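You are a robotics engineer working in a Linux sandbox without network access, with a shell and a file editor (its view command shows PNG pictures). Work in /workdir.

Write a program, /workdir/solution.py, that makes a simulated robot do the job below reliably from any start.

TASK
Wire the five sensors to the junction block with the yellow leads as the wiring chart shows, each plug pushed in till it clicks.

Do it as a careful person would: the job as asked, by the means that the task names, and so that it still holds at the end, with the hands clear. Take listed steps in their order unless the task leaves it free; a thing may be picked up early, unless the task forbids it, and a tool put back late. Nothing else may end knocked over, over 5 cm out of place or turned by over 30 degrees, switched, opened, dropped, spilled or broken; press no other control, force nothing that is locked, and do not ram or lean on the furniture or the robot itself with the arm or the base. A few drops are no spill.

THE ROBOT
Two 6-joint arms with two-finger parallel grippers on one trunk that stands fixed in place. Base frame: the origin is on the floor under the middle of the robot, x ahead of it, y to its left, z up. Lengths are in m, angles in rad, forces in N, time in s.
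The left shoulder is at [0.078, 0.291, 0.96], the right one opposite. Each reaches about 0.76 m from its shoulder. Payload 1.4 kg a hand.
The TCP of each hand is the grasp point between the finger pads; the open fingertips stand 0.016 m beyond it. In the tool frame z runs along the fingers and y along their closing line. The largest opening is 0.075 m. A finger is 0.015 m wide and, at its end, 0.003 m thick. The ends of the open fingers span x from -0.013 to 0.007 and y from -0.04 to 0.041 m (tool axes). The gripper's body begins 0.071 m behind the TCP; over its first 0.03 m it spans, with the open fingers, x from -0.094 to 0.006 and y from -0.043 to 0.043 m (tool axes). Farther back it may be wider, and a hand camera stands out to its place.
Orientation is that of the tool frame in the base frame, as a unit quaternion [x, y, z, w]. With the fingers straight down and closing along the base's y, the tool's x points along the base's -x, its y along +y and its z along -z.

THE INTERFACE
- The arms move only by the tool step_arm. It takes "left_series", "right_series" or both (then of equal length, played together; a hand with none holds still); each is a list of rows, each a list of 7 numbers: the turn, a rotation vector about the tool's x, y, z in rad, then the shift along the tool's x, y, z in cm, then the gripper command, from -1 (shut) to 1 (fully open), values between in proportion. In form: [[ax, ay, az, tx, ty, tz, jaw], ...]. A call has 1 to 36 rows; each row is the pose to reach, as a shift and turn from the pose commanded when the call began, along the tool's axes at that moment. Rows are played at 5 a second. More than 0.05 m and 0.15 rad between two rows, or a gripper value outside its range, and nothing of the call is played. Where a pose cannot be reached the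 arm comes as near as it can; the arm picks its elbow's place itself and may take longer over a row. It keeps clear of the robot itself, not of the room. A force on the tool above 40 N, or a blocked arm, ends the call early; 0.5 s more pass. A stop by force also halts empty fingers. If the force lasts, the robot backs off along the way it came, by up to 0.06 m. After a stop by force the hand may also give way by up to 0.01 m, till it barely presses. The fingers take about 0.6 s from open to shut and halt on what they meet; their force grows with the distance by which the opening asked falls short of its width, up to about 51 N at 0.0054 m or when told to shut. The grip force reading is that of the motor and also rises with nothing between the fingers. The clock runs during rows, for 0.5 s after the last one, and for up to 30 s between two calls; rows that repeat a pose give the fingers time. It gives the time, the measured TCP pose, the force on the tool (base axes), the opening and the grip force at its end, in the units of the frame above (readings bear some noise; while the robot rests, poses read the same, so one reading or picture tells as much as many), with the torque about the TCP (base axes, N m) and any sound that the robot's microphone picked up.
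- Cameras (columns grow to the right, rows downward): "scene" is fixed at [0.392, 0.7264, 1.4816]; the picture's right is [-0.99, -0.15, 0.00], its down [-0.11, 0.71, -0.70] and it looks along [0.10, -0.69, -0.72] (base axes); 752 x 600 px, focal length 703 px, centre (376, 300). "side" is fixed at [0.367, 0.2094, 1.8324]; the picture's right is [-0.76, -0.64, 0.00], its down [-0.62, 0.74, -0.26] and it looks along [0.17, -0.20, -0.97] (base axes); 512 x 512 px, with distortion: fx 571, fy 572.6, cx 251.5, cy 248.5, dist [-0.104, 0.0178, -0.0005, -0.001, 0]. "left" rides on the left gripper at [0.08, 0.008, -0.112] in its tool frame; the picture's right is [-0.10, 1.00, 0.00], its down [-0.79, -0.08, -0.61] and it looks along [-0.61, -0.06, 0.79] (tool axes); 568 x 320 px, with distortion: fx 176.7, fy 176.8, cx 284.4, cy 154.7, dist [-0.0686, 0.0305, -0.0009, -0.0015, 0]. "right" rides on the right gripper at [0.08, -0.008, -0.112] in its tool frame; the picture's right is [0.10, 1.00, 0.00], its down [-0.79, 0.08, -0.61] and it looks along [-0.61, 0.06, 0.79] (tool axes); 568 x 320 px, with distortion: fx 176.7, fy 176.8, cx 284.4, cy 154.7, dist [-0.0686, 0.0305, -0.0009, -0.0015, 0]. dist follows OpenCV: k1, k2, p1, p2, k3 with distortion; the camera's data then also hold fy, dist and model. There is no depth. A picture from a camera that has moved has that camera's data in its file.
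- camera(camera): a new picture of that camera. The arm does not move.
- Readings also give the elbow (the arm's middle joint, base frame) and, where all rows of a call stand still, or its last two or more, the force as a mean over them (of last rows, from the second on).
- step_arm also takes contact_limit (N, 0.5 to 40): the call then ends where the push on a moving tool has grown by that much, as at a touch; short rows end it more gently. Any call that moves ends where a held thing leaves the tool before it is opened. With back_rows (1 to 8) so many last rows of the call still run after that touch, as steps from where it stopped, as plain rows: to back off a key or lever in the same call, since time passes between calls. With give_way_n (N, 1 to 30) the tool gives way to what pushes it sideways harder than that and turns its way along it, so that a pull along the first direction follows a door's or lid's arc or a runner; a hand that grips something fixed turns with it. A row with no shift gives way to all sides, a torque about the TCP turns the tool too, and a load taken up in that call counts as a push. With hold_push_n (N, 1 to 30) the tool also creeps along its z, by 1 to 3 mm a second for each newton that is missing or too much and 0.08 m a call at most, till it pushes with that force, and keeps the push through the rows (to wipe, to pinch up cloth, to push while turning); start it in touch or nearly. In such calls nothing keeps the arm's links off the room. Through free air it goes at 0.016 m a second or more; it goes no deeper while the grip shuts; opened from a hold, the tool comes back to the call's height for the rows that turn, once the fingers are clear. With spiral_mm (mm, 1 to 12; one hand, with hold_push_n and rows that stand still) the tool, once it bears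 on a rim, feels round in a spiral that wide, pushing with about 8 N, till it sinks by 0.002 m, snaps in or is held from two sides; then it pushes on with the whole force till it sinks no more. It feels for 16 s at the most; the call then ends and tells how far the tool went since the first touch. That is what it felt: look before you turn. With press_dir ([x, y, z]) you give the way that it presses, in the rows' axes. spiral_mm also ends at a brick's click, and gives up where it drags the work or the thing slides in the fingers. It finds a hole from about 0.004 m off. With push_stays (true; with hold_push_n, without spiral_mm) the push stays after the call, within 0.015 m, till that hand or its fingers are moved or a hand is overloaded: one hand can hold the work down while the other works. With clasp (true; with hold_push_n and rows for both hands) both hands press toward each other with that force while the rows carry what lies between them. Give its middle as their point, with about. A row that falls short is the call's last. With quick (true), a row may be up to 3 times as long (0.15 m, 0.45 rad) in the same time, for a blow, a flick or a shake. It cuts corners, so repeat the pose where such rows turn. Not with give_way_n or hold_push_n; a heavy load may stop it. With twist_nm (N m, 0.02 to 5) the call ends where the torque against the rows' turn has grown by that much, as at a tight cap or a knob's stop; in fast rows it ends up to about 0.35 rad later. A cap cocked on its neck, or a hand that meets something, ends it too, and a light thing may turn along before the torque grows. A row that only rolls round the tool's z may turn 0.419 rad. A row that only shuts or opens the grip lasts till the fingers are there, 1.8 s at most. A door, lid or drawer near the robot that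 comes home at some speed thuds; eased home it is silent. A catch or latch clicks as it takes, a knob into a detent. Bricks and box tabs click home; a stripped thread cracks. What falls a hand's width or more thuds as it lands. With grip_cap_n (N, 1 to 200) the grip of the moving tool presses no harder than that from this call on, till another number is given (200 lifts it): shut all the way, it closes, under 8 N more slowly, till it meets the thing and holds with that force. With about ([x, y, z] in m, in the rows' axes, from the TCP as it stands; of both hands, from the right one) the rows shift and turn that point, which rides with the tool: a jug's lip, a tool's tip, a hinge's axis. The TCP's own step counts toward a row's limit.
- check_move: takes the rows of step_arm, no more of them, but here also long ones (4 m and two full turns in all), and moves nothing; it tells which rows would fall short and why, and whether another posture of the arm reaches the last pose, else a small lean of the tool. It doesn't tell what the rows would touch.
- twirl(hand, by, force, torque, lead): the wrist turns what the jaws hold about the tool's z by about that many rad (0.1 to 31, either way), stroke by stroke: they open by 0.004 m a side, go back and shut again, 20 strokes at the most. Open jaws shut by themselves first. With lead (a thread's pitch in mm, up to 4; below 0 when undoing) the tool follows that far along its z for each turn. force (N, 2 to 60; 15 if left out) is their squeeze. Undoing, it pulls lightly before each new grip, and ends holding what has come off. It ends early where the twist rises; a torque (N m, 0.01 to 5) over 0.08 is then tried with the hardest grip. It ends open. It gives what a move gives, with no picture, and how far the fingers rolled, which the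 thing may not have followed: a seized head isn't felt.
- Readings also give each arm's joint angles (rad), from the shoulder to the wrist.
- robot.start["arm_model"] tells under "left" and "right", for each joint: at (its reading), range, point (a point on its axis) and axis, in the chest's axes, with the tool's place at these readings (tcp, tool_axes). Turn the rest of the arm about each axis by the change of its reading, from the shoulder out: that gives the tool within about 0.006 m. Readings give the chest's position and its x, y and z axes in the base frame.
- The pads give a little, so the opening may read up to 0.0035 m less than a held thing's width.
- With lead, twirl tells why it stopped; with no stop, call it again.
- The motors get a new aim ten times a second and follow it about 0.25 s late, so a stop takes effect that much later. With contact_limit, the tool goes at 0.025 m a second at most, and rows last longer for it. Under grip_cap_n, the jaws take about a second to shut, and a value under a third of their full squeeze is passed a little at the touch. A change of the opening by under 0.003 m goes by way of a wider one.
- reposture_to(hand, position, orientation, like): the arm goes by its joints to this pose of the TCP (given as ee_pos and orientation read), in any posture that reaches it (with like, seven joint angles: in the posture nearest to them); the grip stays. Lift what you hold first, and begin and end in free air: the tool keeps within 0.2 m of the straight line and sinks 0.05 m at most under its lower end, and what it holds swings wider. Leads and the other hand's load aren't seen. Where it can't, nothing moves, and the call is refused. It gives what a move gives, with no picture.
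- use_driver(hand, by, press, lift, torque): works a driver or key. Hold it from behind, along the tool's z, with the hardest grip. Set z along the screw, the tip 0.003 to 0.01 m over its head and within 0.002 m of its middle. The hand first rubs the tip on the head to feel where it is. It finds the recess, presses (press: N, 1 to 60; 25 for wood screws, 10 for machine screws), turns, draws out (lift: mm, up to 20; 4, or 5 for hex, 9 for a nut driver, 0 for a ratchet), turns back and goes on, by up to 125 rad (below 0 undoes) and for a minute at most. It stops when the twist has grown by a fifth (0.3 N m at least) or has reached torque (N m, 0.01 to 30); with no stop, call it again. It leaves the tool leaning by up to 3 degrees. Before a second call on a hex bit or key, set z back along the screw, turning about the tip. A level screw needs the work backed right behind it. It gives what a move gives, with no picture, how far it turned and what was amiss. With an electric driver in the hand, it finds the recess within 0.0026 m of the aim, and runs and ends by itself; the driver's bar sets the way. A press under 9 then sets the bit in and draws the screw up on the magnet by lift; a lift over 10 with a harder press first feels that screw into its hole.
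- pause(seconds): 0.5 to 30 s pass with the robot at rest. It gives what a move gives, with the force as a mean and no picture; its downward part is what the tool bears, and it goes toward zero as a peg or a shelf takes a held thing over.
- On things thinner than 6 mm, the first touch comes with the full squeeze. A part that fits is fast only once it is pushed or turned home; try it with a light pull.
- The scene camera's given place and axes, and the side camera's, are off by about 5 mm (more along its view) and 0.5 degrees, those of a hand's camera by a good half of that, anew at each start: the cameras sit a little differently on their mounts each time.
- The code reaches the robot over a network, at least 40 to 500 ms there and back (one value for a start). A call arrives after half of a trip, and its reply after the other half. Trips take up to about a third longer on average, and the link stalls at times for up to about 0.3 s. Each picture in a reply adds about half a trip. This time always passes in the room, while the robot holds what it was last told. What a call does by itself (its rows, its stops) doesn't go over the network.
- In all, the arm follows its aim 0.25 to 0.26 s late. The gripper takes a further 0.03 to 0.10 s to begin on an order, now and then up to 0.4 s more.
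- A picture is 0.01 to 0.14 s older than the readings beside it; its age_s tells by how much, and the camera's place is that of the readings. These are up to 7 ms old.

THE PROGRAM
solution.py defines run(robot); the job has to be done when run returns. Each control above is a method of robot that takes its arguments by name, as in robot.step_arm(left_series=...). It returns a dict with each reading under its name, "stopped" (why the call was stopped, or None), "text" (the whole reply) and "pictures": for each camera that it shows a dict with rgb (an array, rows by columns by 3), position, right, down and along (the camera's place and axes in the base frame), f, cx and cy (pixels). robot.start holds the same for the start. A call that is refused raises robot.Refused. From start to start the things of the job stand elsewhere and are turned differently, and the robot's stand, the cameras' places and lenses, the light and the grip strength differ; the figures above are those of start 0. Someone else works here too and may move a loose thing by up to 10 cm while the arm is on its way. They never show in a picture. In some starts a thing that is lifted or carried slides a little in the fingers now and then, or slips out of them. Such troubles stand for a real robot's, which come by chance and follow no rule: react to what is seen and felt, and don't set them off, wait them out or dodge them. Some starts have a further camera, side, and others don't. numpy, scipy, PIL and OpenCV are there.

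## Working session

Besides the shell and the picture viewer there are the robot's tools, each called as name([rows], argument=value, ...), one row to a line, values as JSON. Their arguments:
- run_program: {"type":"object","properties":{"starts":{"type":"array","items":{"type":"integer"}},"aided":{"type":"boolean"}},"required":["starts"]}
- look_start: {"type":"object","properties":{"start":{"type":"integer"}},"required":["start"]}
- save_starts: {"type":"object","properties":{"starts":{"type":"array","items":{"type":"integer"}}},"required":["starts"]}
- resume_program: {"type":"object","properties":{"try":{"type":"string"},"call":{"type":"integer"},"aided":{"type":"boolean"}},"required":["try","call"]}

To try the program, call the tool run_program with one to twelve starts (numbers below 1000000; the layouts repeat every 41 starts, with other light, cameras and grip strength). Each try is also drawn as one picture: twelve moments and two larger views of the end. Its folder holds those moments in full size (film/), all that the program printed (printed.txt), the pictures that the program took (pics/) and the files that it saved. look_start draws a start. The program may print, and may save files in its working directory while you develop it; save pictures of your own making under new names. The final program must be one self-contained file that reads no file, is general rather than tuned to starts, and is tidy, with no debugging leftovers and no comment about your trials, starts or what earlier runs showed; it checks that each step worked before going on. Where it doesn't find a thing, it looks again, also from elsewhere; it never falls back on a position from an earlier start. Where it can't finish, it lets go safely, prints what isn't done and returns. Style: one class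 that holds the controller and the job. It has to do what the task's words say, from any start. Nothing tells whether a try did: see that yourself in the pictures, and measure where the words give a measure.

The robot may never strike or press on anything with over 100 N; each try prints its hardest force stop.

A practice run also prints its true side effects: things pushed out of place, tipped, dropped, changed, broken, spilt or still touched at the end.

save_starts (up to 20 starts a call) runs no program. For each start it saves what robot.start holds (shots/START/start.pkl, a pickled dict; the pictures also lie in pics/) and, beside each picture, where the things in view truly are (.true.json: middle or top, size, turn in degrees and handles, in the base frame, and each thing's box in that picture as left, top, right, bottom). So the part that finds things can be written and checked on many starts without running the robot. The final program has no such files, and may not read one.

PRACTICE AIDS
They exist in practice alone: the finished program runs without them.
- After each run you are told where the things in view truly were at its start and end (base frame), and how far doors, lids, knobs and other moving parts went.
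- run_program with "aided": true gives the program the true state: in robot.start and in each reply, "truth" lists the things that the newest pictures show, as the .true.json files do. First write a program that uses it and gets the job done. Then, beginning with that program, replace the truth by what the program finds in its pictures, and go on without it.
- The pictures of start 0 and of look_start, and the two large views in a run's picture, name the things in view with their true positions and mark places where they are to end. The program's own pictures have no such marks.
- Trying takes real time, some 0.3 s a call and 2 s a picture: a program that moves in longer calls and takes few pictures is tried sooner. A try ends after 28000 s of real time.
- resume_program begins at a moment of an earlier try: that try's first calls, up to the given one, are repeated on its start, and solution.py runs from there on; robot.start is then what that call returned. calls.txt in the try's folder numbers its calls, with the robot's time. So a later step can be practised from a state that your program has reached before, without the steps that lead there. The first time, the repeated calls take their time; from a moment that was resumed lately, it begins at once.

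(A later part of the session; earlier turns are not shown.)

```bash
cd /workdir && wc -l src/*.py && cat build.sh final.sh && cat src/00_head.py src/10_kin.py src/15_clear.py src/20_move.py
```

```text
   191 src/00_head.py
    95 src/10_kin.py
    73 src/15_clear.py
   147 src/20_move.py
   245 src/30_plate.py
    78 src/35_chart.py
   155 src/40_plug.py
    68 src/45_held.py
   296 src/50_hand.py
   141 src/60_survey.py
   146 src/65_free.py
   288 src/70_job.py
  1923 total
#!/bin/bash
cd /workdir && cat src/[0-9]*.py > dev/wiring.py
#!/bin/bash
# the self-contained program
cd /workdir && cat src/[0-9]*.py | grep -v -E '#DEV$|view.support = ' > final.py
python -m pyflakes final.py 2>/dev/null; awk 'length>100{print FILENAME": "FNR" too long"}' final.py; grep -n -E 'self\.(p|report|err)\(|truth|at_mouth' final.py; python -c "import final"; wc -l final.py
"""Wire five sensors to the junction block as the wiring chart shows."""
import contextlib
import functools
import itertools
from types import SimpleNamespace as Record

import cv2
import numpy as np
from scipy.optimize import least_squares, linear_sum_assignment
from scipy.spatial.transform import Rotation

HANDS = {"left": 1, "right": -1}
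UP = np.array([0.0, 0.0, 1.0])
MM = 0.001

COLOURS = {"blue": (35, 90, 195), "red": (195, 35, 40), "purple": (135, 70, 185),
           "orange": (240, 120, 30), "green": (35, 135, 65), "yellow": (215, 205, 35),
           "white": (235, 235, 235), "dark": (50, 50, 53), "steel": (160, 165, 170),
           "wood": (175, 145, 105)}
YELLOW, WHITE, DARK, STEEL, WOOD = range(5, 10)

# The mounting plate in mm, from the mouth of the middle port: x away from the labels, y along it.
# The sensors bear stripes of the first five colours. WALLS are spots on the far faces.
PORT_Y = (84, 42, 0, -42, -84)
SENSOR_Y = (305, 235, 165, -185, -275)
SENSOR_X, SENSOR_Z, PLATE_Z, TABLE_Z = 2, 8, -26, -32
SOCKETS = np.array([(0, y, 0) for y in PORT_Y] + [(SENSOR_X, y, SENSOR_Z) for y in SENSOR_Y]) * MM
PORTS, SENSORS = range(5), range(5, 10)
WALLS = np.array([(22.2, y, -23) for y in PORT_Y] + [(19.7, y, -19) for y in SENSOR_Y]) * MM
NAMES = [f"port {p + 1}" for p in PORTS] + [f"the {c} sensor" for c in list(COLOURS)[:YELLOW]]

# The chart in mm, from the middle of its foot: x to the right, y up the leaning card.
CARD, CARD_LEAN = np.array([(-210, 0, -150, 210, 300, 0)]) * MM, np.radians(30)
SQUARE_X, DIGIT_X, ROW_Y = -178, 136, (32, 75, 118, 161, 204)
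DIGITS = (((-3, 8), (1, 12), (1, -12)),
          ((-6, 5), (-5, 10), (0, 12), (5, 10), (5, 5), (-5, -9), (-5, -12), (5, -12)),
          ((-6, 7), (-4, 11), (0, 12), (5, 10), (5, 4), (0, 1), (6, -2), (5, -10), (0, -12),
           (-5, -10), (-6, -5)),
          ((3, -12), (3, 12), (0, 12), (-7, -7), (7, -7)),
          ((5, 12), (-5, 12), (-5, 1), (0, 4), (6, 1), (5, -10), (0, -12), (-5, -10), (-6, -6)))

# A plug from its tip back, in mm: where each part begins and ends, its radius and its look.
BLACK, METAL, CABLE = range(3)
PLUG = ((0, 10, 2.2, METAL), (10, 19, 6.3, METAL), (19, 40.5, 5.8, BLACK), (40.5, 51, 3.1, BLACK),
        (51, 59, 2, CABLE))
PLUG_RADIUS, PIN_RADIUS, CABLE_RADIUS, LEAD = 0.0065, 0.0022, 0.002, 0.504
PIN, WAIST, GRIP, TAIL = 0.010, 0.028, 0.033, 0.051

# The hand in its tool frame.
FINGER_APEX = np.array([0.006, 0.0387, 0.0145])
FINGER = np.array([(7, 0, 15), (-4, 0, 15), (7, 3, 15), (7, 0, -60), (7, 30, -50),
                   (-94, 0, -50)]) * MM
HOOKS = np.array([(0, 0, 0), (-90, 0, -100), (87, 0, -135)]) * MM
AJAR, PINCH, CRUISE = 0.022, 0.0075, 0.16
LIGHT, GENTLE, FIRM = 3, 6, 200

# The trunk and the arms' pedestals as boxes, from the chest.
TRUNK = np.array([(-0.2, -0.44, -0.2, 0.16, 0.44, -0.097), (0, 0.25, -0.2, 0.11, 0.35, 0.04),
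                  (0, -0.35, -0.2, 0.11, -0.25, 0.04)])
JOINT_STIFFNESS = np.array([80, 80, 80, 12, 12, 12])
JOINT_LAG = np.array([0.005, 0.012, 0.009, 0.010, 0.009, 0.007])

# What is calibrated for each arm, and the spread expected of it.
BASE, OFFSET, SAG, MOUNT, LOCAL = (slice(0, 3), slice(3, 9), slice(9, 13), slice(13, 19),
                                   slice(19, 25))
SPREAD = np.r_[[0.012] * 3, 0.015, 0.01, 0.015, 0.035, 0.025, 0.05, [0.008] * 4,
               [0.003] * 3, [0.007] * 3, [0.0012] * 3, [0.004] * 3]


def unit(v):
    v = np.asarray(v, float)
    return v / np.maximum(np.linalg.norm(v, axis=-1, keepdims=True), 1e-12)


def distance(a, b):
    return np.linalg.norm(np.subtract(a, b), axis=-1)


def turn(v):
    return Rotation.from_rotvec(v).as_matrix()


def pose(rotation, position):
    matrix = np.eye(4)
    matrix[:3, :3], matrix[:3, 3] = rotation, position
    return matrix


def axes(z, x):
    """The rotation with this z axis and its x axis nearest to x."""
    z = unit(z)
    x = unit(np.asarray(x, float) - np.dot(x, z) * z)
    return np.column_stack([x, np.cross(z, x), z])


def nudge(v):
    """A pose from a shift and a rotation vector."""
    return pose(turn(v[3:]), v[:3])


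def between(a, b):
    """The shift and rotation vector that lead from pose a to pose b, in a's axes."""
    step = np.linalg.inv(a) @ b
    return np.r_[step[:3, 3], Rotation.from_matrix(step[:3, :3]).as_rotvec()]


def apply(matrix, points):
    return np.asarray(points, float) @ matrix[:3, :3].T + matrix[:3, 3]


def shifted(matrix, by):
    return pose(matrix[:3, :3], matrix[:3, 3] + by)


def gap(points, boxes):
    """The distance of each point from each box (low corner, high corner); negative inside."""
    out = np.maximum(boxes[:, :3] - points[:, None], points[:, None] - boxes[:, 3:])
    return np.linalg.norm(np.maximum(out, 0), axis=2) + np.minimum(out.max(2), 0)


def project(view, points, place=None):
    """Pixels of world points; what lies behind the camera lands far outside the picture."""
    place = view.pose if place is None else place
    local = (np.asarray(points, float) - place[:3, 3]) @ place[:3, :3]
    depth = np.maximum(local[..., 2], 1e-5)
    x, y = np.clip(local[..., 0] / depth, -3, 3), np.clip(local[..., 1] / depth, -3, 3)
    k1, k2, p1, p2, k3 = view.dist
    r = x * x + y * y
    gain = 1 + r * (k1 + r * (k2 + r * k3))
    u = x * gain + 2 * p1 * x * y + p2 * (r + 2 * x * x)
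    v = y * gain + p1 * (r + 2 * y * y) + 2 * p2 * x * y
    return np.stack([view.K[0, 0] * u + view.K[0, 2], view.K[1, 1] * v + view.K[1, 2]], -1)


def sight(view, pixels):
    """Unit directions of pixels in the world."""
    pixels = np.asarray(pixels, float)
    flat = cv2.undistortPointsIter(pixels.reshape(-1, 1, 2), view.K, view.dist, None, None,
                                   (3, 30, 1e-8)).reshape(-1, 2)
    rays = np.c_[flat, np.ones(len(flat))] @ view.pose[:3, :3].T
    return unit(rays).reshape(pixels.shape[:-1] + (3,))


def at_height(view, pixels, z):
    rays, eye = sight(view, pixels), view.pose[:3, 3]
    return eye + rays * (z - eye[2]) / np.minimum(rays[..., 2:], -1e-3)


def sample(image, pixels, outside=0.0):
    """The image at a 2-D array of pixels."""
    pixels = np.clip(pixels, -10, 5000).astype(np.float32)
    return cv2.remap(image, pixels[..., 0], pixels[..., 1], cv2.INTER_LINEAR,
                     borderValue=(outside,) * 4)


def blur(image, sigma):
    return cv2.GaussianBlur(image, (0, 0), sigma)


def ramp(value, low, high):
    return np.clip((value - low) / (high - low), 0, 1)


class Wiring:
    """The controller of both arms and the wiring job."""

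    def __init__(self, robot):
        self.robot = robot
        self.reading = dict(robot.start)
        self.links = {hand: self.measure_links(hand) for hand in HANDS}
        self.error = {hand: np.zeros(len(SPREAD)) for hand in HANDS}
        self.doubt = {hand: np.diag(SPREAD ** 2) for hand in HANDS}
        self.aim = {hand: self.joints(hand) for hand in HANDS}
        self.load = {hand: np.zeros(6) for hand in HANDS}
        self.pull = {hand: np.zeros(6) for hand in HANDS}
        self.sounds = []
        self.fixed_at = dict(self.aim)
        self.jaw = {hand: 0.075 for hand in HANDS}
        self.pattern = self.plug_pattern()
        self.plate = None
        self.table = None
        self.chart = None
        self.chart_home = None
        self.chart_place = None
        self.variant = 0.92  #DEV
        self.cameras = {}
        self.empty = {}
        self.wiring = {}
        self.seated = set()
        self.wall_misses = np.zeros(len(WALLS))
        self.layout = None

    # ---------------------------------------------------------------- kinematics

    def measure_links(self, hand):
        """Link lengths and joint ranges, from the arm model turned to a square posture."""
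        model = self.robot.start["arm_model"][hand]
        square = np.array([0, 0, 0, np.pi / 2, 0, np.pi / 2, 0])
        chain, points, ranges = pose(np.eye(3), self.robot.start["chest position"]), [], []
        for joint, along in zip((0, 1, 3, 4, 5, 6), (2, 1, 1, 1, 2, 0)):
            point = apply(chain, model["point"][joint])
            axis = chain[:3, :3] @ unit(model["axis"][joint])
            rotation = turn(axis * (square[joint] - model["at"][joint]))
            chain = pose(rotation, point - rotation @ point) @ chain
            points.append(point)
            ranges.append(np.sort(np.sign(axis[along]) * (model["range"][joint] - square[joint])))
        ranges[-1] = ranges[-1] + (0.05, -0.05)  # The arm strays near the ends of its last joint.
        fore, tcp = points[3] - points[2], apply(chain, model["tcp"])
        return Record(foot=np.r_[points[0][:2], points[1][2]], shoulder=(points[1] - points[0])[0],
                      upper=(points[2] - points[1])[2], fore=np.hypot(fore[0], fore[2]),
                      bend=np.arctan2(fore[0], fore[2]), wrist=(points[4] - points[3])[0],
                      tool=np.array([points[5][2] - tcp[2], 0, tcp[0] - points[4][0]]),
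                      ranges=np.array(ranges))

    def forward(self, hand, q):
        arm = self.links[hand]
        fore, pitch = q[1] + q[2] + arm.bend, q[1] + q[2] + q[3]
        reach = (arm.shoulder + arm.upper * np.sin(q[1]) + arm.fore * np.sin(fore)
                 + arm.wrist * np.cos(pitch))
        height = arm.upper * np.cos(q[1]) + arm.fore * np.cos(fore) - arm.wrist * np.sin(pitch)
        a, b, c, d, e = turn([[0, 0, q[0]], [0, pitch, 0], [0, 0, q[4]], [q[5], 0, 0],
                              [0, np.pi / 2, 0]])
        rotation = a @ b @ c @ d @ e
        return pose(rotation, arm.foot + a @ [reach, 0, height] + rotation @ arm.tool)

    def inverse(self, hand, tool):
        """Joint angles for a pose; beyond reach the elbow's angle leaves its range."""
        arm = self.links[hand]
        centre = apply(tool, -arm.tool) - arm.foot
        swing = np.arctan2(centre[1], centre[0])
        m = turn([0, 0, -swing]) @ tool[:3, :3]
        pitch = np.arctan2(-m[2, 2], m[0, 2])
        reach = np.hypot(centre[0], centre[1]) - arm.shoulder - arm.wrist * np.cos(pitch)
        height = centre[2] + arm.wrist * np.sin(pitch)
        cosine = (reach ** 2 + height ** 2 - arm.upper ** 2 - arm.fore ** 2) / (
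            2 * arm.upper * arm.fore)
        elbow = np.arccos(max(cosine, -1)) if cosine <= 1 else 1 - cosine
        lean = np.arctan2(reach, height) - np.arctan2(arm.fore * np.sin(elbow),
                                                      arm.upper + arm.fore * np.cos(elbow))
        return np.array([swing, lean, elbow - arm.bend, pitch - lean - elbow + arm.bend,
                         np.arcsin(np.clip(m[1, 2], -1, 1)), np.arctan2(m[1, 0], m[1, 1])])

    def jacobian(self, hand, q, point):
        """How a point of the tool moves with each joint."""
        here = apply(self.forward(hand, q), point)
        return np.array([apply(self.forward(hand, q + 1e-5 * step), point) - here
                         for step in np.eye(6)]).T / 1e-5

    def margin(self, hand, q):
        """How far (rad) a posture is from the joints' ends and from a straight elbow."""
        arm = self.links[hand]
        return min((q - arm.ranges[:, 0]).min(), (arm.ranges[:, 1] - q).min(),
                   (q[2] + arm.bend - 0.2) / 2)

    def read_pose(self, hand):
        return pose(Rotation.from_quat(self.reading[hand + "_orientation"]).as_matrix(),
                    self.reading[hand + "_ee_pos"])

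    def joints(self, hand):
        return self.inverse(hand, self.read_pose(hand))

    @staticmethod
    def joint_error(q, error):
        pitch = q[1] + q[2] + q[3]
        load = [2 * np.sin(q[1]) - 1, np.cos(q[1] + q[2]) - 1, np.cos(pitch),
                np.sin(pitch) * np.sin(q[4])]
        return error[OFFSET] + np.r_[0, error[SAG] * load, 0]

    def kinship(self, hand, q):
        """How much of the error seen at the last camera fix still holds in posture q."""
        return np.exp(-np.linalg.norm(q - self.fixed_at[hand]) / 0.8)

    def tool(self, hand, q=None, error=None):
        """Where the tool truly is when the joints read q."""
        q = self.joints(hand) if q is None else q
        error = self.error[hand] if error is None else error
        arm = shifted(self.forward(hand, q + self.joint_error(q, error)), error[BASE])
        return arm @ nudge(error[LOCAL] * self.kinship(hand, q))

    def posture(self, hand, tool):
        """The joint readings at which the tool truly has this pose."""
        error = self.error[hand]
        tool = shifted(tool, -error[BASE])
        q = self.inverse(hand, tool) - error[OFFSET]
        tool = tool @ nudge(-error[LOCAL] * self.kinship(hand, q))
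        return self.inverse(hand, tool) - self.joint_error(q, error)

    # ----------------------------------------------------------------- clearance

    @staticmethod
    def fittings():
        """The plate, the block and the sensors as boxes in the plate's frame."""
        return np.array([(-55, -340, TABLE_Z, 35, 350, PLATE_Z), (-40, -110, TABLE_Z, 22, 110, 0)]
                        + [(-38, y - 25, TABLE_Z, 20, y + 25, SENSOR_Z) for y in SENSOR_Y]) * MM

    def obstacles(self):
        """The block, the sensors and the seated plugs as boxes in the plate's frame."""
        return np.vstack([self.fittings()[1:]] + [
            np.tile(SOCKETS[s], 2) + np.array([-5, -5, 0, 5, 5, 40]) * MM for s in self.seated])

    def on_plate(self, points):
        return apply(np.linalg.inv(self.plate), points)

    def ground(self, points):
        """The height of the table or the plate under each of these points."""
        low, high = self.fittings()[0].reshape(2, 3)
        points = self.on_plate(points)
        above_plate = ((points > low) & (points < high))[..., :2].all(-1)
        return self.table + (PLATE_Z - TABLE_Z) * MM * above_plate

    @staticmethod
    def hand_balls(opening):
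        """Balls that cover the fingers, the gripper and the camera: centres and radii."""
        balls = [(-44, 0, z, 33) for z in (-120, -150, -180, -205)]
        balls += [(87, 0, -125, 17), (55, 0, -132, 8), (20, 0, -138, 8)]
        for side in (1, -1):
            balls += [(x, 30 * side, -86, 17) for x in (-80, -44, -8)]
            for t in np.linspace(0.1, 1, 6):
                y = side * (opening / MM / 2 + 1.5 + 18 * t)
                balls += [(5 - 3 * t, y, 14 - 60 * t, 2 + 6 * t),
                          (-2 - 84 * t, y, 14 - 68 * t, 2 + 6 * t)]
        balls = np.array(balls) * MM
        return balls[:, :3], balls[:, 3]

    def room(self, hand, tool, push=None, point=None):
        """The hand's clearance (m) in a pose, where 0.1 rad to a joint's end counts as 1 cm."""
        aim = self.posture(hand, tool)
        if self.margin(hand, aim) < 0:
            return 0.1 * self.margin(hand, aim)
        room = 0.1 * self.margin(hand, aim)
        if push is not None:
            aim = aim + self.strain(hand, aim, push, point)
        centres, radii = self.hand_balls(AJAR)
        balls, chest = apply(tool, centres), self.robot.start["chest position"]
        boxes = [*self.obstacles(), (-1, -1, -1, 1, 1, TABLE_Z * MM - 0.008),
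                 (-0.1, -1, -1, 1, -0.5, 0.08)]
        gaps = [gap(self.on_plate(balls), np.array(boxes)), gap(balls - chest, TRUNK),
                gap(apply(self.forward(hand, aim), centres) - chest, TRUNK)]
        if self.chart is not None:
            gaps.append(gap(apply(np.linalg.inv(self.chart), balls), CARD) - 0.012)
        return min(room, 0.1 * self.margin(hand, aim), (np.hstack(gaps).min(1) - radii).min())

    def tangle(self, tool):
        """How many of the hand's fingertips, heel and camera are among the finished leads' loops."""
        loops = [(-0.02, SOCKETS[[s, self.wiring[s]], 1].min() - 0.02, -1,
                  0.12, SOCKETS[[s, self.wiring[s]], 1].max() + 0.02, 0.07)
                 for s in self.seated if self.wiring[s] in self.seated]
        gaps = gap(self.on_plate(apply(tool, HOOKS)), np.reshape(loops, (-1, 6)))
        return ramp(gaps.min(1, initial=1), 0.05, 0).sum()

    def nearest_posture(self, hand, tool):
        """A posture within the joints' ranges that has the tool at or near this pose."""
        arm = self.links[hand]
        for _ in range(30):
            q = self.posture(hand, tool)
            if q[2] + arm.bend > 0.3:
                break
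            tool = shifted(tool, 0.005 * unit((arm.foot - tool[:3, 3]) * [1, 1, 0]))
        return np.clip(q, arm.ranges[:, 0] + 0.03, arm.ranges[:, 1] - 0.03)

    # -------------------------------------------------------------------- motion

    def note(self, reply):
        self.reading = reply
        self.sounds += str(reply.get("heard", "")).replace(",", " ").split()
        return reply

    def force(self, hand):
        return np.array(self.reading.get(hand + "_mean force",
                                         self.reading[hand + "_contact_force"]))

    def rows(self, hand, origin, postures):
        origin = self.forward(hand, origin)
        moves = [between(origin, self.forward(hand, q)) for q in postures]
        return {hand + "_series": [np.r_[m[3:], 100 * m[:3], self.jaw[hand] / 0.0375 - 1].tolist()
                                   for m in moves]}

    def relax(self, hand):
        """Command the arm to be where it is, so that its command is known again."""
        here = self.read_pose(hand)
        self.aim[hand] = self.joints(hand)
        self.load[hand] = self.pull[hand] = np.zeros(6)
        for away in (0, 0.005, 0.015):
            goal = shifted(here, [away, 0, away])
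            try:
                self.note(self.robot.reposture_to(
                    hand=hand, position=goal[:3, 3].tolist(),
                    orientation=Rotation.from_matrix(goal[:3, :3]).as_quat().tolist(),
                    like=list(self.reading[hand + "_joint angles"])))
            except self.robot.Refused:
                continue
            self.aim[hand] = self.inverse(hand, goal)
            return

    def play(self, hand, postures, **options):
        """Command these postures in turn, in steps short enough; True if all were played."""
        path = [self.aim[hand]]
        for goal in postures:
            start = path[-1]
            for count in itertools.count(1):
                steps = [start + (goal - start) * k / count for k in range(count + 1)]
                tools = [self.forward(hand, q) for q in steps]
                moves = np.array([between(a, b) for a, b in zip(tools, tools[1:])])
                if (np.linalg.norm(moves.reshape(-1, 2, 3), axis=2) < (0.04, 0.14)).all():
                    break
            path += steps[1:]
        for first in range(0, len(path) - 1, 36):
            part = path[first:first + 37]
            reply = self.note(self.robot.step_arm(**self.rows(hand, part[0], part[1:]), **options))
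            self.aim[hand] = part[-1]
            if reply["stopped"] or "out of reach" in reply["text"]:
                for stopped in HANDS if reply["stopped"] else [hand]:
                    self.relax(stopped)
                return False
        return True

    def set_jaw(self, hand, opening, rows=2, **options):
        self.jaw[hand] = opening
        return self.play(hand, [self.aim[hand]] * rows, **options)

    @staticmethod
    def lag(q):
        """How far each joint trails its command through friction."""
        return JOINT_LAG * [1, 0.55 + 1.1 * max(np.sin(q[1]), 0), 1, 1, 1, 1]

    def strain(self, hand, q, push, point):
        """How far the commands must lead the soft joints for a point of the tool to push so."""
        return self.jacobian(hand, q, point).T @ push / JOINT_STIFFNESS

    def glide(self, hand, goal, step=0.02, push=(0, 0, 0), point=(0, 0, 0), urge=2.0, **options):
        """Take the tool along a straight line, at its end pushing with a point of it.

        Each joint's command leads by its friction; a joint that fell short before leads by more,
        up to urge times as much.
        """
        q = self.joints(hand)
        start = self.tool(hand)
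        move = between(start, goal)
        before = self.load[hand]
        after = self.pull[hand] + self.strain(hand, self.posture(hand, goal), push, point)
        count = int(np.ceil(max(np.linalg.norm(move[:3]) / step, np.linalg.norm(move[3:]) / 0.1,
                                np.abs(after - before).max() / 0.015, 1)))
        lead, path = self.aim[hand] - q - before, []
        for k in range(1, count + 1):
            ahead = self.posture(hand, start @ nudge(move * k / count))
            way, lag = np.sign(ahead - q), self.lag(ahead)
            share = ramp(np.abs(ahead - q) * count, 0.0005, 0.002)
            lead = np.clip(lead + share * (way * np.maximum(way * lead, 0.7 * lag) - lead),
                           -urge * lag, urge * lag)
            path.append(ahead + lead + before + (after - before) * k / count)
            q = ahead
        self.load[hand] = after
        return self.play(hand, path + path[-1:], **options)

    def settle(self, hand, goal, point, within, tries=4):
        """Close in on a pose until a point of the tool is within these x, y, z bounds of it.

        With a plug in the hand, what the joints trail by beyond their friction is the pull of
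        its cable, and is made up for.
        """
        for _ in range(tries):
            if (np.abs(apply(goal, point) - apply(self.tool(hand), point)) < within).all():
                break
            if self.holds_plug(hand):
                lag = self.lag(self.joints(hand))
                lead = self.aim[hand] - self.joints(hand) - self.load[hand]
                pull = self.pull[hand] + lead - np.clip(lead, -1.5 * lag, 1.5 * lag)
                self.load[hand] = self.pull[hand] = np.clip(pull, -7 * lag, 7 * lag)
            self.glide(hand, goal, 0.008)

    def route(self, hand, goal, height):
        """Postures up to this height over the plate, across, and down."""
        first, last = self.joints(hand), self.nearest_posture(hand, goal)
        if self.parked(hand):
            first[0] = 0.6 * HANDS[hand]
        ends = np.array([self.tool(hand, first)[:3, 3], goal[:3, 3]])
        tops = np.c_[ends[:, :2], np.maximum(ends[:, 2], self.plate[2, 3] + height)]
        count = int(max(np.linalg.norm(tops[1] - tops[0]) / 0.035,
                        np.abs(last - first).max() / 0.12)) + 2
        rise, fall = ((tops - ends)[:, 2] / 0.035 + 2).astype(int)
        stations = [(0, p) for p in np.linspace(ends[0], tops[0], rise)[1:-1]]
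        stations += zip(np.linspace(0, 1, count), np.linspace(*tops, count))
        stations += [(1, p) for p in np.linspace(tops[1], ends[1], fall)[1:-1]]
        path = []
        for share, place in stations:
            rotation = self.tool(hand, first + share * (last - first))[:3, :3]
            path.append(self.nearest_posture(hand, pose(rotation, place)))
        return path + [last]

    def travel(self, hand, goal, height=CRUISE):
        path = self.route(hand, goal, height)
        self.load[hand] = self.pull[hand] = np.zeros(6)
        return self.play(hand, path + path[-1:])

    def parked(self, hand):
        return HANDS[hand] * self.joints(hand)[0] > 1.5

    def park(self, hand):
        """Swing an arm out to its side, clear of the other arm and of the cameras' views."""
        if self.parked(hand):
            return
        ahead, aside = (np.array([HANDS[hand] * swing, -0.1, 0.15, 1.35, 0, 0])
                        for swing in (0.6, 1.75))
        path = [ahead] if self.plate is None else self.route(hand, self.tool(hand, ahead), 0.2)
        self.load[hand] = self.pull[hand] = np.zeros(6)
        self.play(hand, path + [aside])
```

```bash
cd /workdir && cat src/65_free.py src/70_job.py
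```

```text
    # ------------------------------------------------ a lead caught in the chart's foot

    def corner(self, side):
        """The chart's left (-1) or right (1) front corner."""
        return apply(self.chart, [side * CARD[0, 3], 0, 0])

    def snagged(self, plug):
        """The side on which a plug's cable runs into the chart's foot, or nearly so; else 0."""
        near, far = apply(np.linalg.inv(self.chart), [plug.waist, plug.other])
        side = np.sign(near[0])
        if not plug.real or not side * far[0] < CARD[0, 3] < side * near[0]:
            return 0
        return side * (np.interp(CARD[0, 3], (side * far[0], side * near[0]),
                                 (far[2], near[2])) < 0.014)

    def plan_touch(self, hand, chart, side):
        """The pose in which shut fingertips touch a chart by its corner; None if out of reach."""
        spot = apply(chart, [side * (CARD[0, 3] - 0.018), 0.016, 0])
        out = unit((spot - self.links[hand].foot) * [1, 1, 0])
        for pitch, roll in ((0.9, 0), (0.8, 0), (0.7, 0), (0.6, 0.3), (0.5, 1), (0.4, 1.2)):
            fingers = out * np.cos(pitch) - UP * np.sin(pitch)
            rotation = turn(-HANDS[hand] * roll * fingers) @ axes(fingers, -out)
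            tool = pose(rotation, spot - rotation @ (FINGER_APEX * [1, 0, 1]))
            if self.margin(hand, self.posture(hand, tool)) > 0.04:
                return tool
        return None

    def touch(self, hand, goal):
        """Set the fingertips on the chart in this pose; the pose before it from which they came."""
        before = shifted(goal, 0.025 * self.chart[:3, 2])
        beside = shifted(before, self.chart[:3, :3] @ [-0.12 * HANDS[hand], 0, 0.02])
        self.jaw[hand] = 0
        if self.travel(hand, beside) and self.glide(hand, before):
            self.glide(hand, goal, 0.005)
        return beside

    def plan_pull(self, hand, held, ends, other):
        """The poses that take a held plug along a line, clear of the other hand in that pose."""
        centres, radii = self.hand_balls(AJAR)
        way, options = unit((ends[1] - ends[0]) * [1, 1, 0]), []
        for yaw, lean, tilt in itertools.product(np.linspace(-1.2, 1.2, 7),
                                                 np.linspace(-0.6, 0.6, 5), (0, -0.3, -0.6)):
            heading = turn(yaw * UP) @ way
            rotation = turn(lean * heading) @ axes(heading * np.sin(tilt) - UP * np.cos(tilt),
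                                                   heading)
            tools = [pose(rotation, end - rotation @ held.pinch) for end in ends]
            apart = (distance(apply(tools[0], centres)[:, None], apply(other, centres))
                     - radii - radii[:, None]).min()
            room = min(self.room(hand, tool) for tool in tools)
            options.append((2 * abs(yaw) + abs(lean) - tilt + 100 * max(0.05 - apart, 0)
                            + 500 * max(0.006 - room, 0), tools))
            if options[-1][0] <= min(o[0] for o in options): note = (yaw, lean, tilt, apart, room)  #DEV
        self.p('plan pull', np.array(note))  #DEV
        return min(options, key=lambda option: option[0])[1]

    def haul(self, hand, goal, side, enough):
        """Pull a held lead toward a pose, till the chart's corner has followed it by enough."""
        corner, start = self.corner(side), self.tool(hand)
        move = between(start, goal)
        for share in np.linspace(0, 1, int(np.linalg.norm(move[:3]) / 0.02) + 2)[1:]:
            pulled = self.glide(hand, start @ nudge(share * move), 0.005) and self.holds_plug(hand)
            self.follow_chart()
            if not pulled or distance(self.corner(side), corner) > enough:
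                break
        return distance(self.corner(side), corner) > 0.008

    def lean(self, hand, goal, push):
        """Stay in a pose and push so, or as hard as the wrist can without counting as blocked."""
        strain = self.strain(hand, self.posture(hand, goal), push, np.zeros(3))
        return self.glide(hand, goal, push=push * min(1, 0.16 / np.abs(strain).max()), urge=1)

    def peel(self, hand, other, side):
        """Pull a taut lead out of the chart's foot while the other hand holds the chart back."""
        start, stop = self.tool(hand), self.plan_touch(other, self.chart, side)
        if stop is None or not self.holds_plug(hand):
            return False
        taut = distance(start[:3, 3], self.corner(side))
        way, beside = unit(start[:3, 3] - self.corner(side)), self.touch(other, stop)
        for force in np.arange(2, 24, 1.5):
            held = self.lean(other, stop, -force * way) and self.lean(hand, start, force * way)
            self.follow_chart(); self.p('peel', force, self.err(hand, start)[0], self.err(other, stop)[0], self.force(hand), self.opening(hand), np.abs(list(self.load.values())).max(1))  #DEV
            if not held or (self.tool(hand) - start - self.tool(other) + stop)[:3, 3] @ way > 0.06:
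                break
        self.follow_chart()
        span = distance(self.tool(hand)[:3, 3], self.corner(side))
        self.p('peeled', span, taut)  #DEV
        self.glide(hand, self.tool(hand))
        self.glide(other, beside)
        self.park(other)
        return self.holds_plug(hand) and span > taut + 0.035

    def free(self, plug, side, tries):
        """Do a step toward freeing the lead of a plug beside the chart; True once it is free."""
        hand, other = sorted(HANDS, key=lambda hand: HANDS[hand] * side)
        style = self.plan_grip(hand, plug, self.styles("pull", tries))
        self.p('FREE', self.on_plate(plug.waist), plug.way, hand, style and (style.yaw, style.tilt, style.lean, style.cost))  #DEV
        held = style and self.pick(hand, plug, style)
        if not held:
            return False
        length, firm = distance(self.corner(side), plug.waist), style.cost < 0.9 + 0.1 * tries
        depth = (self.on_plate(self.corner(side))[0] - 0.1) / length
        angle = np.arccos(np.clip(depth, 0.5, self.variant[0] if firm else 0.7))
        way = -turn(side * angle * UP) @ self.plate[:3, 0]
        rising = unit(way + (self.variant[1] if firm else 0.1) * UP)
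        stop = self.plan_touch(other, shifted(self.chart, 0.02 * way), side)
        ends = self.corner(side) + np.outer([length + 0.02, length + 0.07], rising)
        first, last = self.plan_pull(hand, held, ends, np.eye(4) if stop is None or not firm else stop)
        self.p('draw', way, length, firm)  #DEV
        self.glide(hand, shifted(first, -0.02 * rising), 0.01)
        free = firm and (not self.haul(hand, last, side, 0.008) or self.peel(hand, other, side))
        free = free and self.holds_plug(hand)
        place = Record(waist=apply(self.tool(hand), held.pinch), way=way)
        place.waist[2] = self.table + PLUG_RADIUS
        style = self.plan_grip(hand, place, self.styles("pull", tries)) or style
        self.lay_down(hand, held, self.grip_pose(place, style)[0], -0.01)
        plug.waist, plug.checked = place.waist, False
        return free

    def restore_chart(self, side):
        """Push a corner of the chart that was drawn forward back to where it stood."""
        home = apply(self.chart_home, [side * CARD[0, 3], 0, 0])
        hand = min(HANDS, key=lambda hand: distance(self.links[hand].foot, home))
        goals = [self.plan_touch(hand, chart, side) for chart in (self.chart, self.chart_home)]
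        if (home - self.corner(side)) @ self.plate[:3, 0] > 0.02 and not any(g is None for g in goals):
            self.touch(hand, goals[0])
            self.glide(hand, goals[1], 0.005)
            self.glide(hand, goals[0])
            self.park(hand)
            self.follow_chart()

    def free_leads(self):
        """Free each lead that lies caught in the chart's foot."""
        self.survey(self.inspect(), closely=False)
        plugs = self.layout.ends if self.layout and self.cameras else []
        for plug, side in [(plug, self.snagged(plug)) for plug in filter(self.snagged, plugs)]:
            for tries in range(5):
                free = self.free(plug, side, tries)
                self.survey(self.inspect(), closely=False)
                self.follow_chart()
                if free or not self.layout:
                    break
                plug = min((end for end in self.layout.ends if end.real),
                           key=lambda end: distance(end.waist, plug.waist))
            self.restore_chart(side)
            self.restore_chart(-side)

    # ----------------------------------------------------------------------- the job

    def calibrate(self, hand, views, aside):
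        """Look at the plate from three poses; True if the arm's errors have become known."""
        side = HANDS[hand]
        out = max(0.0, 0.33 - self.plate[0, 3])
        for place, z, x in (((out, (aside + 0.02) * side, 0.14), (0.3, 0, -1), (-1, 0, 0)),
                            ((out / 2, aside * side, 0.09), (0.3, 0.1 * side, -1), (0, side, 0)),
                            ((out, aside * side, 0.12), (0.7, -0.3 * side, -1), (-1, 0, 0))):
            self.travel(hand, pose(axes(z, x), apply(self.plate, place)), 0.1)
            views.append(self.look(hand))
            self.p('calibrate', hand, views[-1].fixed, np.round(views[-1].support))  #DEV
        self.stretch(hand)
        done = sum(view.fixed for view in views) >= 2 and self.fix_fingers(views)
        self.park(hand)
        return done

    def stretch(self, hand):
        """Look at the plate's far end, which shows how the arm sags at full stretch."""
        foot = self.links[hand].foot
        out = unit((apply(self.plate, [0, -0.3 * HANDS[hand], 0]) - foot) * [1, 1, 0])
        place = (foot + 0.68 * out) * [1, 1, 0] + (self.plate[2, 3] + 0.08) * UP
        self.travel(hand, pose(axes(0.5 * out - UP, -out), place), 0.1)
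        self.look(hand)
        self.p('stretch', hand, self.log[-1]['view']['fixed'], np.round(self.log[-1]['view']['support']))  #DEV

    def look_ahead(self, hand):
        """A view from a hand held high before the robot."""
        self.play(hand, [np.array([0, -0.1, 0.15, 0.9, 0, 0])] * 2)
        view = self.look(hand, fix=False)
        self.park(hand)
        return view

    def prepare(self):
        """Find the plate, calibrate the arms and cameras on it and read the chart.

        Gives what could not be found, or None.
        """
        start = {name: self.view_of(name, picture)
                 for name, picture in self.robot.start["pictures"].items()}
        views = {hand: [start[hand]] for hand in HANDS}
        for hand in HANDS:
            self.relax(hand)
            self.park(hand)
            views[hand].append(self.look(hand, fix=False))
        fixed = [self.look(name) for name in ("scene", "side") if name in start]
        if not any(map(self.find_plate, itertools.chain(fixed, map(self.look_ahead, HANDS)))):
            return "the junction block"
        for view in fixed:
            found = self.register(view, np.diag([0.008, 0.008, 0.012] + [0.012] * 3) ** 2)
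            if found:
                view.pose = self.cameras[view.name] = view.pose @ nudge(found[0])
                self.empty[view.name] = self.above_sockets(view)
        if not all(any(self.calibrate(hand, views[hand], aside) for aside in (0.14, 0.2, 0.1))
                   for hand in HANDS):
            return "the block and the fingertips in the hands' cameras"
        views = fixed + [view for hand in HANDS for view in views[hand] if view.fixed]
        if self.read_chart(views) or self.read_chart(
                views + [view for hand in HANDS for view in self.look_from(hand, 0.8, [0.1])]):
            return None
        return "the wiring chart"

    def open_spots(self, plug, height):
        """Spots on the table beside the plate that a plug's lead is long enough for."""
        spots = apply(self.plate, [(x, y, TABLE_Z * MM + height) for x in (0.085, 0.11, 0.14, 0.17)
                                   for y in np.arange(-0.38, 0.43, 0.04)])
        return spots[distance(spots, plug.other) < LEAD * (0.88 if plug.tied else 1.2)]

    def plan_place(self, hand, style, plug, socket):
        """A clear place where a hand can lay a plug so that it can be taken to its socket."""
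        plain = self.styles("plug")[0]
        style = Record(**{**vars(style), "lean": 0, "yaw": np.pi * round(style.yaw / np.pi),
                          "tilt": np.clip(style.tilt, -0.5, 0.4)})
        places = [Record(waist=spot, way=turn(angle * UP) @ self.plate[:3, 0])
                  for spot in self.open_spots(plug, PLUG_RADIUS)
                  for angle in np.radians(np.arange(75, 286, 15))]
        held = self.grip_pose(places[0], plain)[1]
        able = [other for other in HANDS if self.plan_pivot(other, held, socket)]
        for place, clutter in zip(places, self.clutter(self.layout.views, places)):
            place.goal = self.grip_pose(place, style)[0]
            tangle = self.tangle(place.goal) + self.tangle(self.grip_pose(place, plain)[0])
            place.cost = (4 * distance(place.waist, plug.waist) + 10 * clutter + 0.4 * tangle
                          - 0.3 * place.way @ (plug.way + unit(place.waist - plug.other)))
        best = None
        for place in sorted(places, key=lambda place: place.cost):
            if best and best.cost < place.cost:
                break
            if able and self.room(hand, place.goal) > 0.004:
                grips = [self.grip_pose(Record(waist=place.waist, way=turn(a * UP) @ place.way),
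                                        plain)[0] for a in (0.3, -0.3)]
                room = max(min(self.room(other, grip) for grip in grips) for other in able)
                place.cost += 60 * max(0.005 - room, 0)
                best = place if not best or place.cost < best.cost else best
        return best

    def remote(self, plug, pushed=0.0):
        """Whether a plug, if its cable pushed it on by so much, lies too far out for a grip."""
        if not plug or plug.socket is not None:
            return False
        plug = Record(waist=plug.waist + pushed * plug.way, way=plug.way)
        square = [style for style in self.styles("shift") if abs(np.sin(style.yaw)) < 0.3]
        return self.on_plate(plug.waist)[0] > 0.15 and not any(
            self.plan_grip(hand, plug, square) for hand in HANDS)

    def tow(self, hand, far):
        """Raise a held plug high over the plate, so that its lead draws its far end in."""
        foot = self.links[hand].foot
        for y in np.linspace(far.waist[1], foot[1], 20):
            place = np.array([max(self.plate[0, 3] - 0.08, 0.3), y, self.table + 0.42])
            out = unit((place - foot) * [1, 1, 0])
            goal = pose(axes(out - 0.8 * UP, -out), place)
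            if self.room(hand, goal) > 0.005:
                self.p('tow', self.on_plate(far.waist), self.on_plate(place))  #DEV
                self.travel(hand, goal)
                self.look('scene', tag='tow')  #DEV
                return

    def plug_in(self, plug, socket, tries):
        """Take a lying plug to its socket. None if there is no way to, else whether it clicked."""
        options = []
        for hand in HANDS:
            style = self.plan_grip(hand, plug, self.styles("plug"))
            plan = style and self.plan_pivot(hand, self.grip_pose(plug, style)[1], socket)
            if plan:
                across = max(0, -HANDS[hand] * self.mouth(socket)[1])
                options.append((style.cost + plan.cost + 3 * across, hand, style))
        if not options or (tries < 6 and self.remote(plug.mate)):
            return None
        _, hand, style = sorted(options)[tries // 4 % len(options)]
        self.p('PLUG', socket, self.on_plate(plug.waist), plug.way, (hand, style.yaw, style.tilt, style.lean))  #DEV
        held = self.pick(hand, plug, style)
        if not held:
            return False
        self.report(hand, held, 'lifted')  #DEV
        held, height = self.see_held([self.look(hand)], held), 0.02
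        self.report(hand, held, 'seen')  #DEV
        plan = self.plan_pivot(hand, held, socket)
        self.p('pivot plan', plan and (int(plan.wall), plan.azimuth, plan.angle))  #DEV
        if plan and held.match > 0.14 and abs(distance(held.tip, held.pinch) - GRIP) < 0.006:
            self.lift(hand, plug)
            upright, height = self.pivot(hand, held, plan), CRUISE
            held = upright or self.turned(held, plan.angle)
            if upright and self.seat(hand, upright, socket):
                self.seated.add(socket)
                self.let_go(hand)
                self.wall_misses /= 2
                plug.waist, plug.checked = self.mouth(socket), False
                return True
            self.wall_misses[plan.wall] += 1
        place = self.plan_place(hand, style, plug, socket) or Record(
            waist=plug.waist, goal=self.grip_pose(plug, style)[0])
        self.p('ASIDE', self.on_plate(place.waist), self.opening(hand))  #DEV
        self.lay_down(hand, held, place.goal, height)
        plug.waist, plug.checked = place.waist, False
        return False

    def lift(self, hand, plug):
        """Lift a plug toward its lead's other end, so that this stays where it is."""
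        slack = 0.1 * ramp(distance(plug.waist, plug.other), 0.3, 0.45)
        self.travel(hand, shifted(self.tool(hand), 0.14 * UP + slack * unit(plug.other - plug.waist)),
                    -np.inf)

    def shift(self, plug, socket, tries):
        """Take a plug to a better place. None if there is no way to, else whether it was done."""
        styles = {hand: self.plan_grip(hand, plug, self.styles("shift", tries)) for hand in HANDS}
        for hand in sorted((hand for hand in HANDS if styles[hand]), key=lambda h: styles[h].cost):
            place = self.plan_place(hand, styles[hand], plug, socket)
            if place:
                self.p('SHIFT', self.on_plate(plug.waist), hand, styles[hand], self.on_plate(place.waist), place.way)  #DEV
                held = self.pick(hand, plug, styles[hand])
                if held and self.remote(plug.mate):
                    self.tow(hand, plug.mate)
                    self.travel(hand, shifted(place.goal, 0.2 * UP))
                if held:
                    self.lay_down(hand, held, place.goal, 0.02)
                    plug.waist, plug.checked = place.waist, False
                return bool(held)
        return None

    def plan_drag(self, hand, plug, spot, styles):
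        """The pose to which to pull a spot of a plug's cable, so that it follows into the open."""
        places = []
        for waist in self.open_spots(plug, CABLE_RADIUS):
            way = unit((plug.waist - waist) * [1, 1, 0])
            pull = distance(plug.waist, waist) - spot.length
            end = self.on_plate(waist + spot.length * way)
            if pull > 0.03:
                places.append(Record(waist=waist, way=way, cost=abs(end[0] - 0.11) + 0.25 * pull))
        for place in sorted(places, key=lambda place: place.cost)[:12]:
            style = self.plan_grip(hand, place, styles)
            if style:
                return self.grip_pose(place, style)[0]
        return None

    def drag(self, plug, _, tries):
        """Pull a plug out by its cable. None if there is no way to, else whether it was done."""
        line = plug.line.points
        spots = [Record(waist=line[k], way=unit(line[k - 1] - line[k + 1]),
                        length=distance(line[k], plug.waist), missed=0)
                 for k in range(2 + tries % 3, len(line) - 1, 3)]
        if plug.line.cost > 14:
            return None
        costs = self.clutter(self.layout.views, spots) + [2 * spot.length for spot in spots]
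        for index, hand in itertools.product(np.argsort(costs), HANDS):
            style = self.plan_grip(hand, spots[index], self.styles("cable"))
            goal = style and self.plan_drag(hand, plug, spots[index], [
                other for other in self.styles("cable") if abs(other.yaw - style.yaw) < 1.6])
            if goal is not None:
                self.p('DRAG', self.on_plate(plug.waist), hand, style, self.on_plate(spots[index].waist), self.on_plate(goal[:3, 3]))  #DEV
                held = self.pick_cable(hand, spots[index], style)
                if held:
                    self.lay_down(hand, held, goal, -0.01)
                    plug.checked = False
                return bool(held)
        return None

    def next_plugs(self):
        """The plugs that may go in next, each with its socket.

        A begun lead is finished first. The inner sensors and the leads nearest to the block come
        before the others, which the loops of the finished leads then leave in the open.
        """
        plugs = [end for end in self.layout.ends if end.real and end.socket is None]
        if any(end.socket is not None for end in self.layout.ends) or not plugs:
            return [(plug, self.wiring[plug.mate.socket]) for plug in plugs if plug.tied]
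        sensor = min(set(SENSORS) - self.seated, key=lambda s: abs(SOCKETS[s, 1]))
        first = min(plugs, key=lambda plug: (not plug.mate) + np.sum(
            np.abs(self.on_plate([plug.waist, plug.other])) @ [1, 0.25, 0]))
        lead = sorted(filter(None, (first, first.mate)),
                      key=lambda plug: plug.waist[1] * SOCKETS[sensor, 1])
        return sorted(zip(lead, (self.wiring[sensor], sensor)), key=lambda end: self.remote(end[0]))

    def advance(self, tries, failures):
        """Do one step toward the next click; True if it worked. Failures bring other steps first."""
        plugs = self.next_plugs()[::-1 if failures // 6 % 2 else 1]
        steps = [(self.shift, end) for end in plugs[1:] if tries < 6
                 and self.remote(end[0], pushed=0.12) and not self.remote(end[0])]
        first = (None, None, self.shift, self.drag)[failures % 4]
        order = sorted((self.plug_in, self.shift, self.drag), key=lambda step: step != first)
        for step, (plug, socket) in steps + [(step, end) for end in plugs for step in order]:
            done = step(plug, socket, tries)
            if done is not None:
                return done
        return False

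    def wire(self):
        """Plug in lead after lead, for as long as that makes headway."""
        self.free_leads()
        tries = failures = most = 0
        views = self.inspect()
        while tries < 24 and len(self.seated) < len(SOCKETS):
            self.survey(views, closely=failures > 1)
            failures = 0 if self.layout and self.advance(tries, failures) else failures + 1
            views = self.inspect()
            tries = 0 if len(self.seated) > most else tries + 1
            most = max(most, len(self.seated))

    def withdraw(self):
        """Put down what the hands still hold, and park them."""
        for hand in HANDS:
            if self.plate is not None and not self.parked(hand):
                self.relax(hand)
                if self.jaw[hand] <= PINCH:
                    tool = self.tool(hand)
                    self.glide(hand, shifted(tool, (self.table + 0.02 - tool[2, 3]) * UP),
                               contact_limit=15)
                self.let_go(hand)
            self.park(hand)

    def work(self):
        """Do the job, and say what is left of it."""
        try:
            missing = self.prepare()
            if missing:
                print(f"Could not make out {missing}.")
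            else:
                self.wire()
        except self.robot.Refused as refusal:
            print(f"The robot refused a move: {refusal}")
            with contextlib.suppress(self.robot.Refused):
                self.withdraw()
        left = [name for socket, name in enumerate(NAMES) if socket not in self.seated]
        print(f"Not plugged in: {', '.join(left)}." if left else "All five sensors are wired.")


def run(robot):
    Wiring(robot).work()
```

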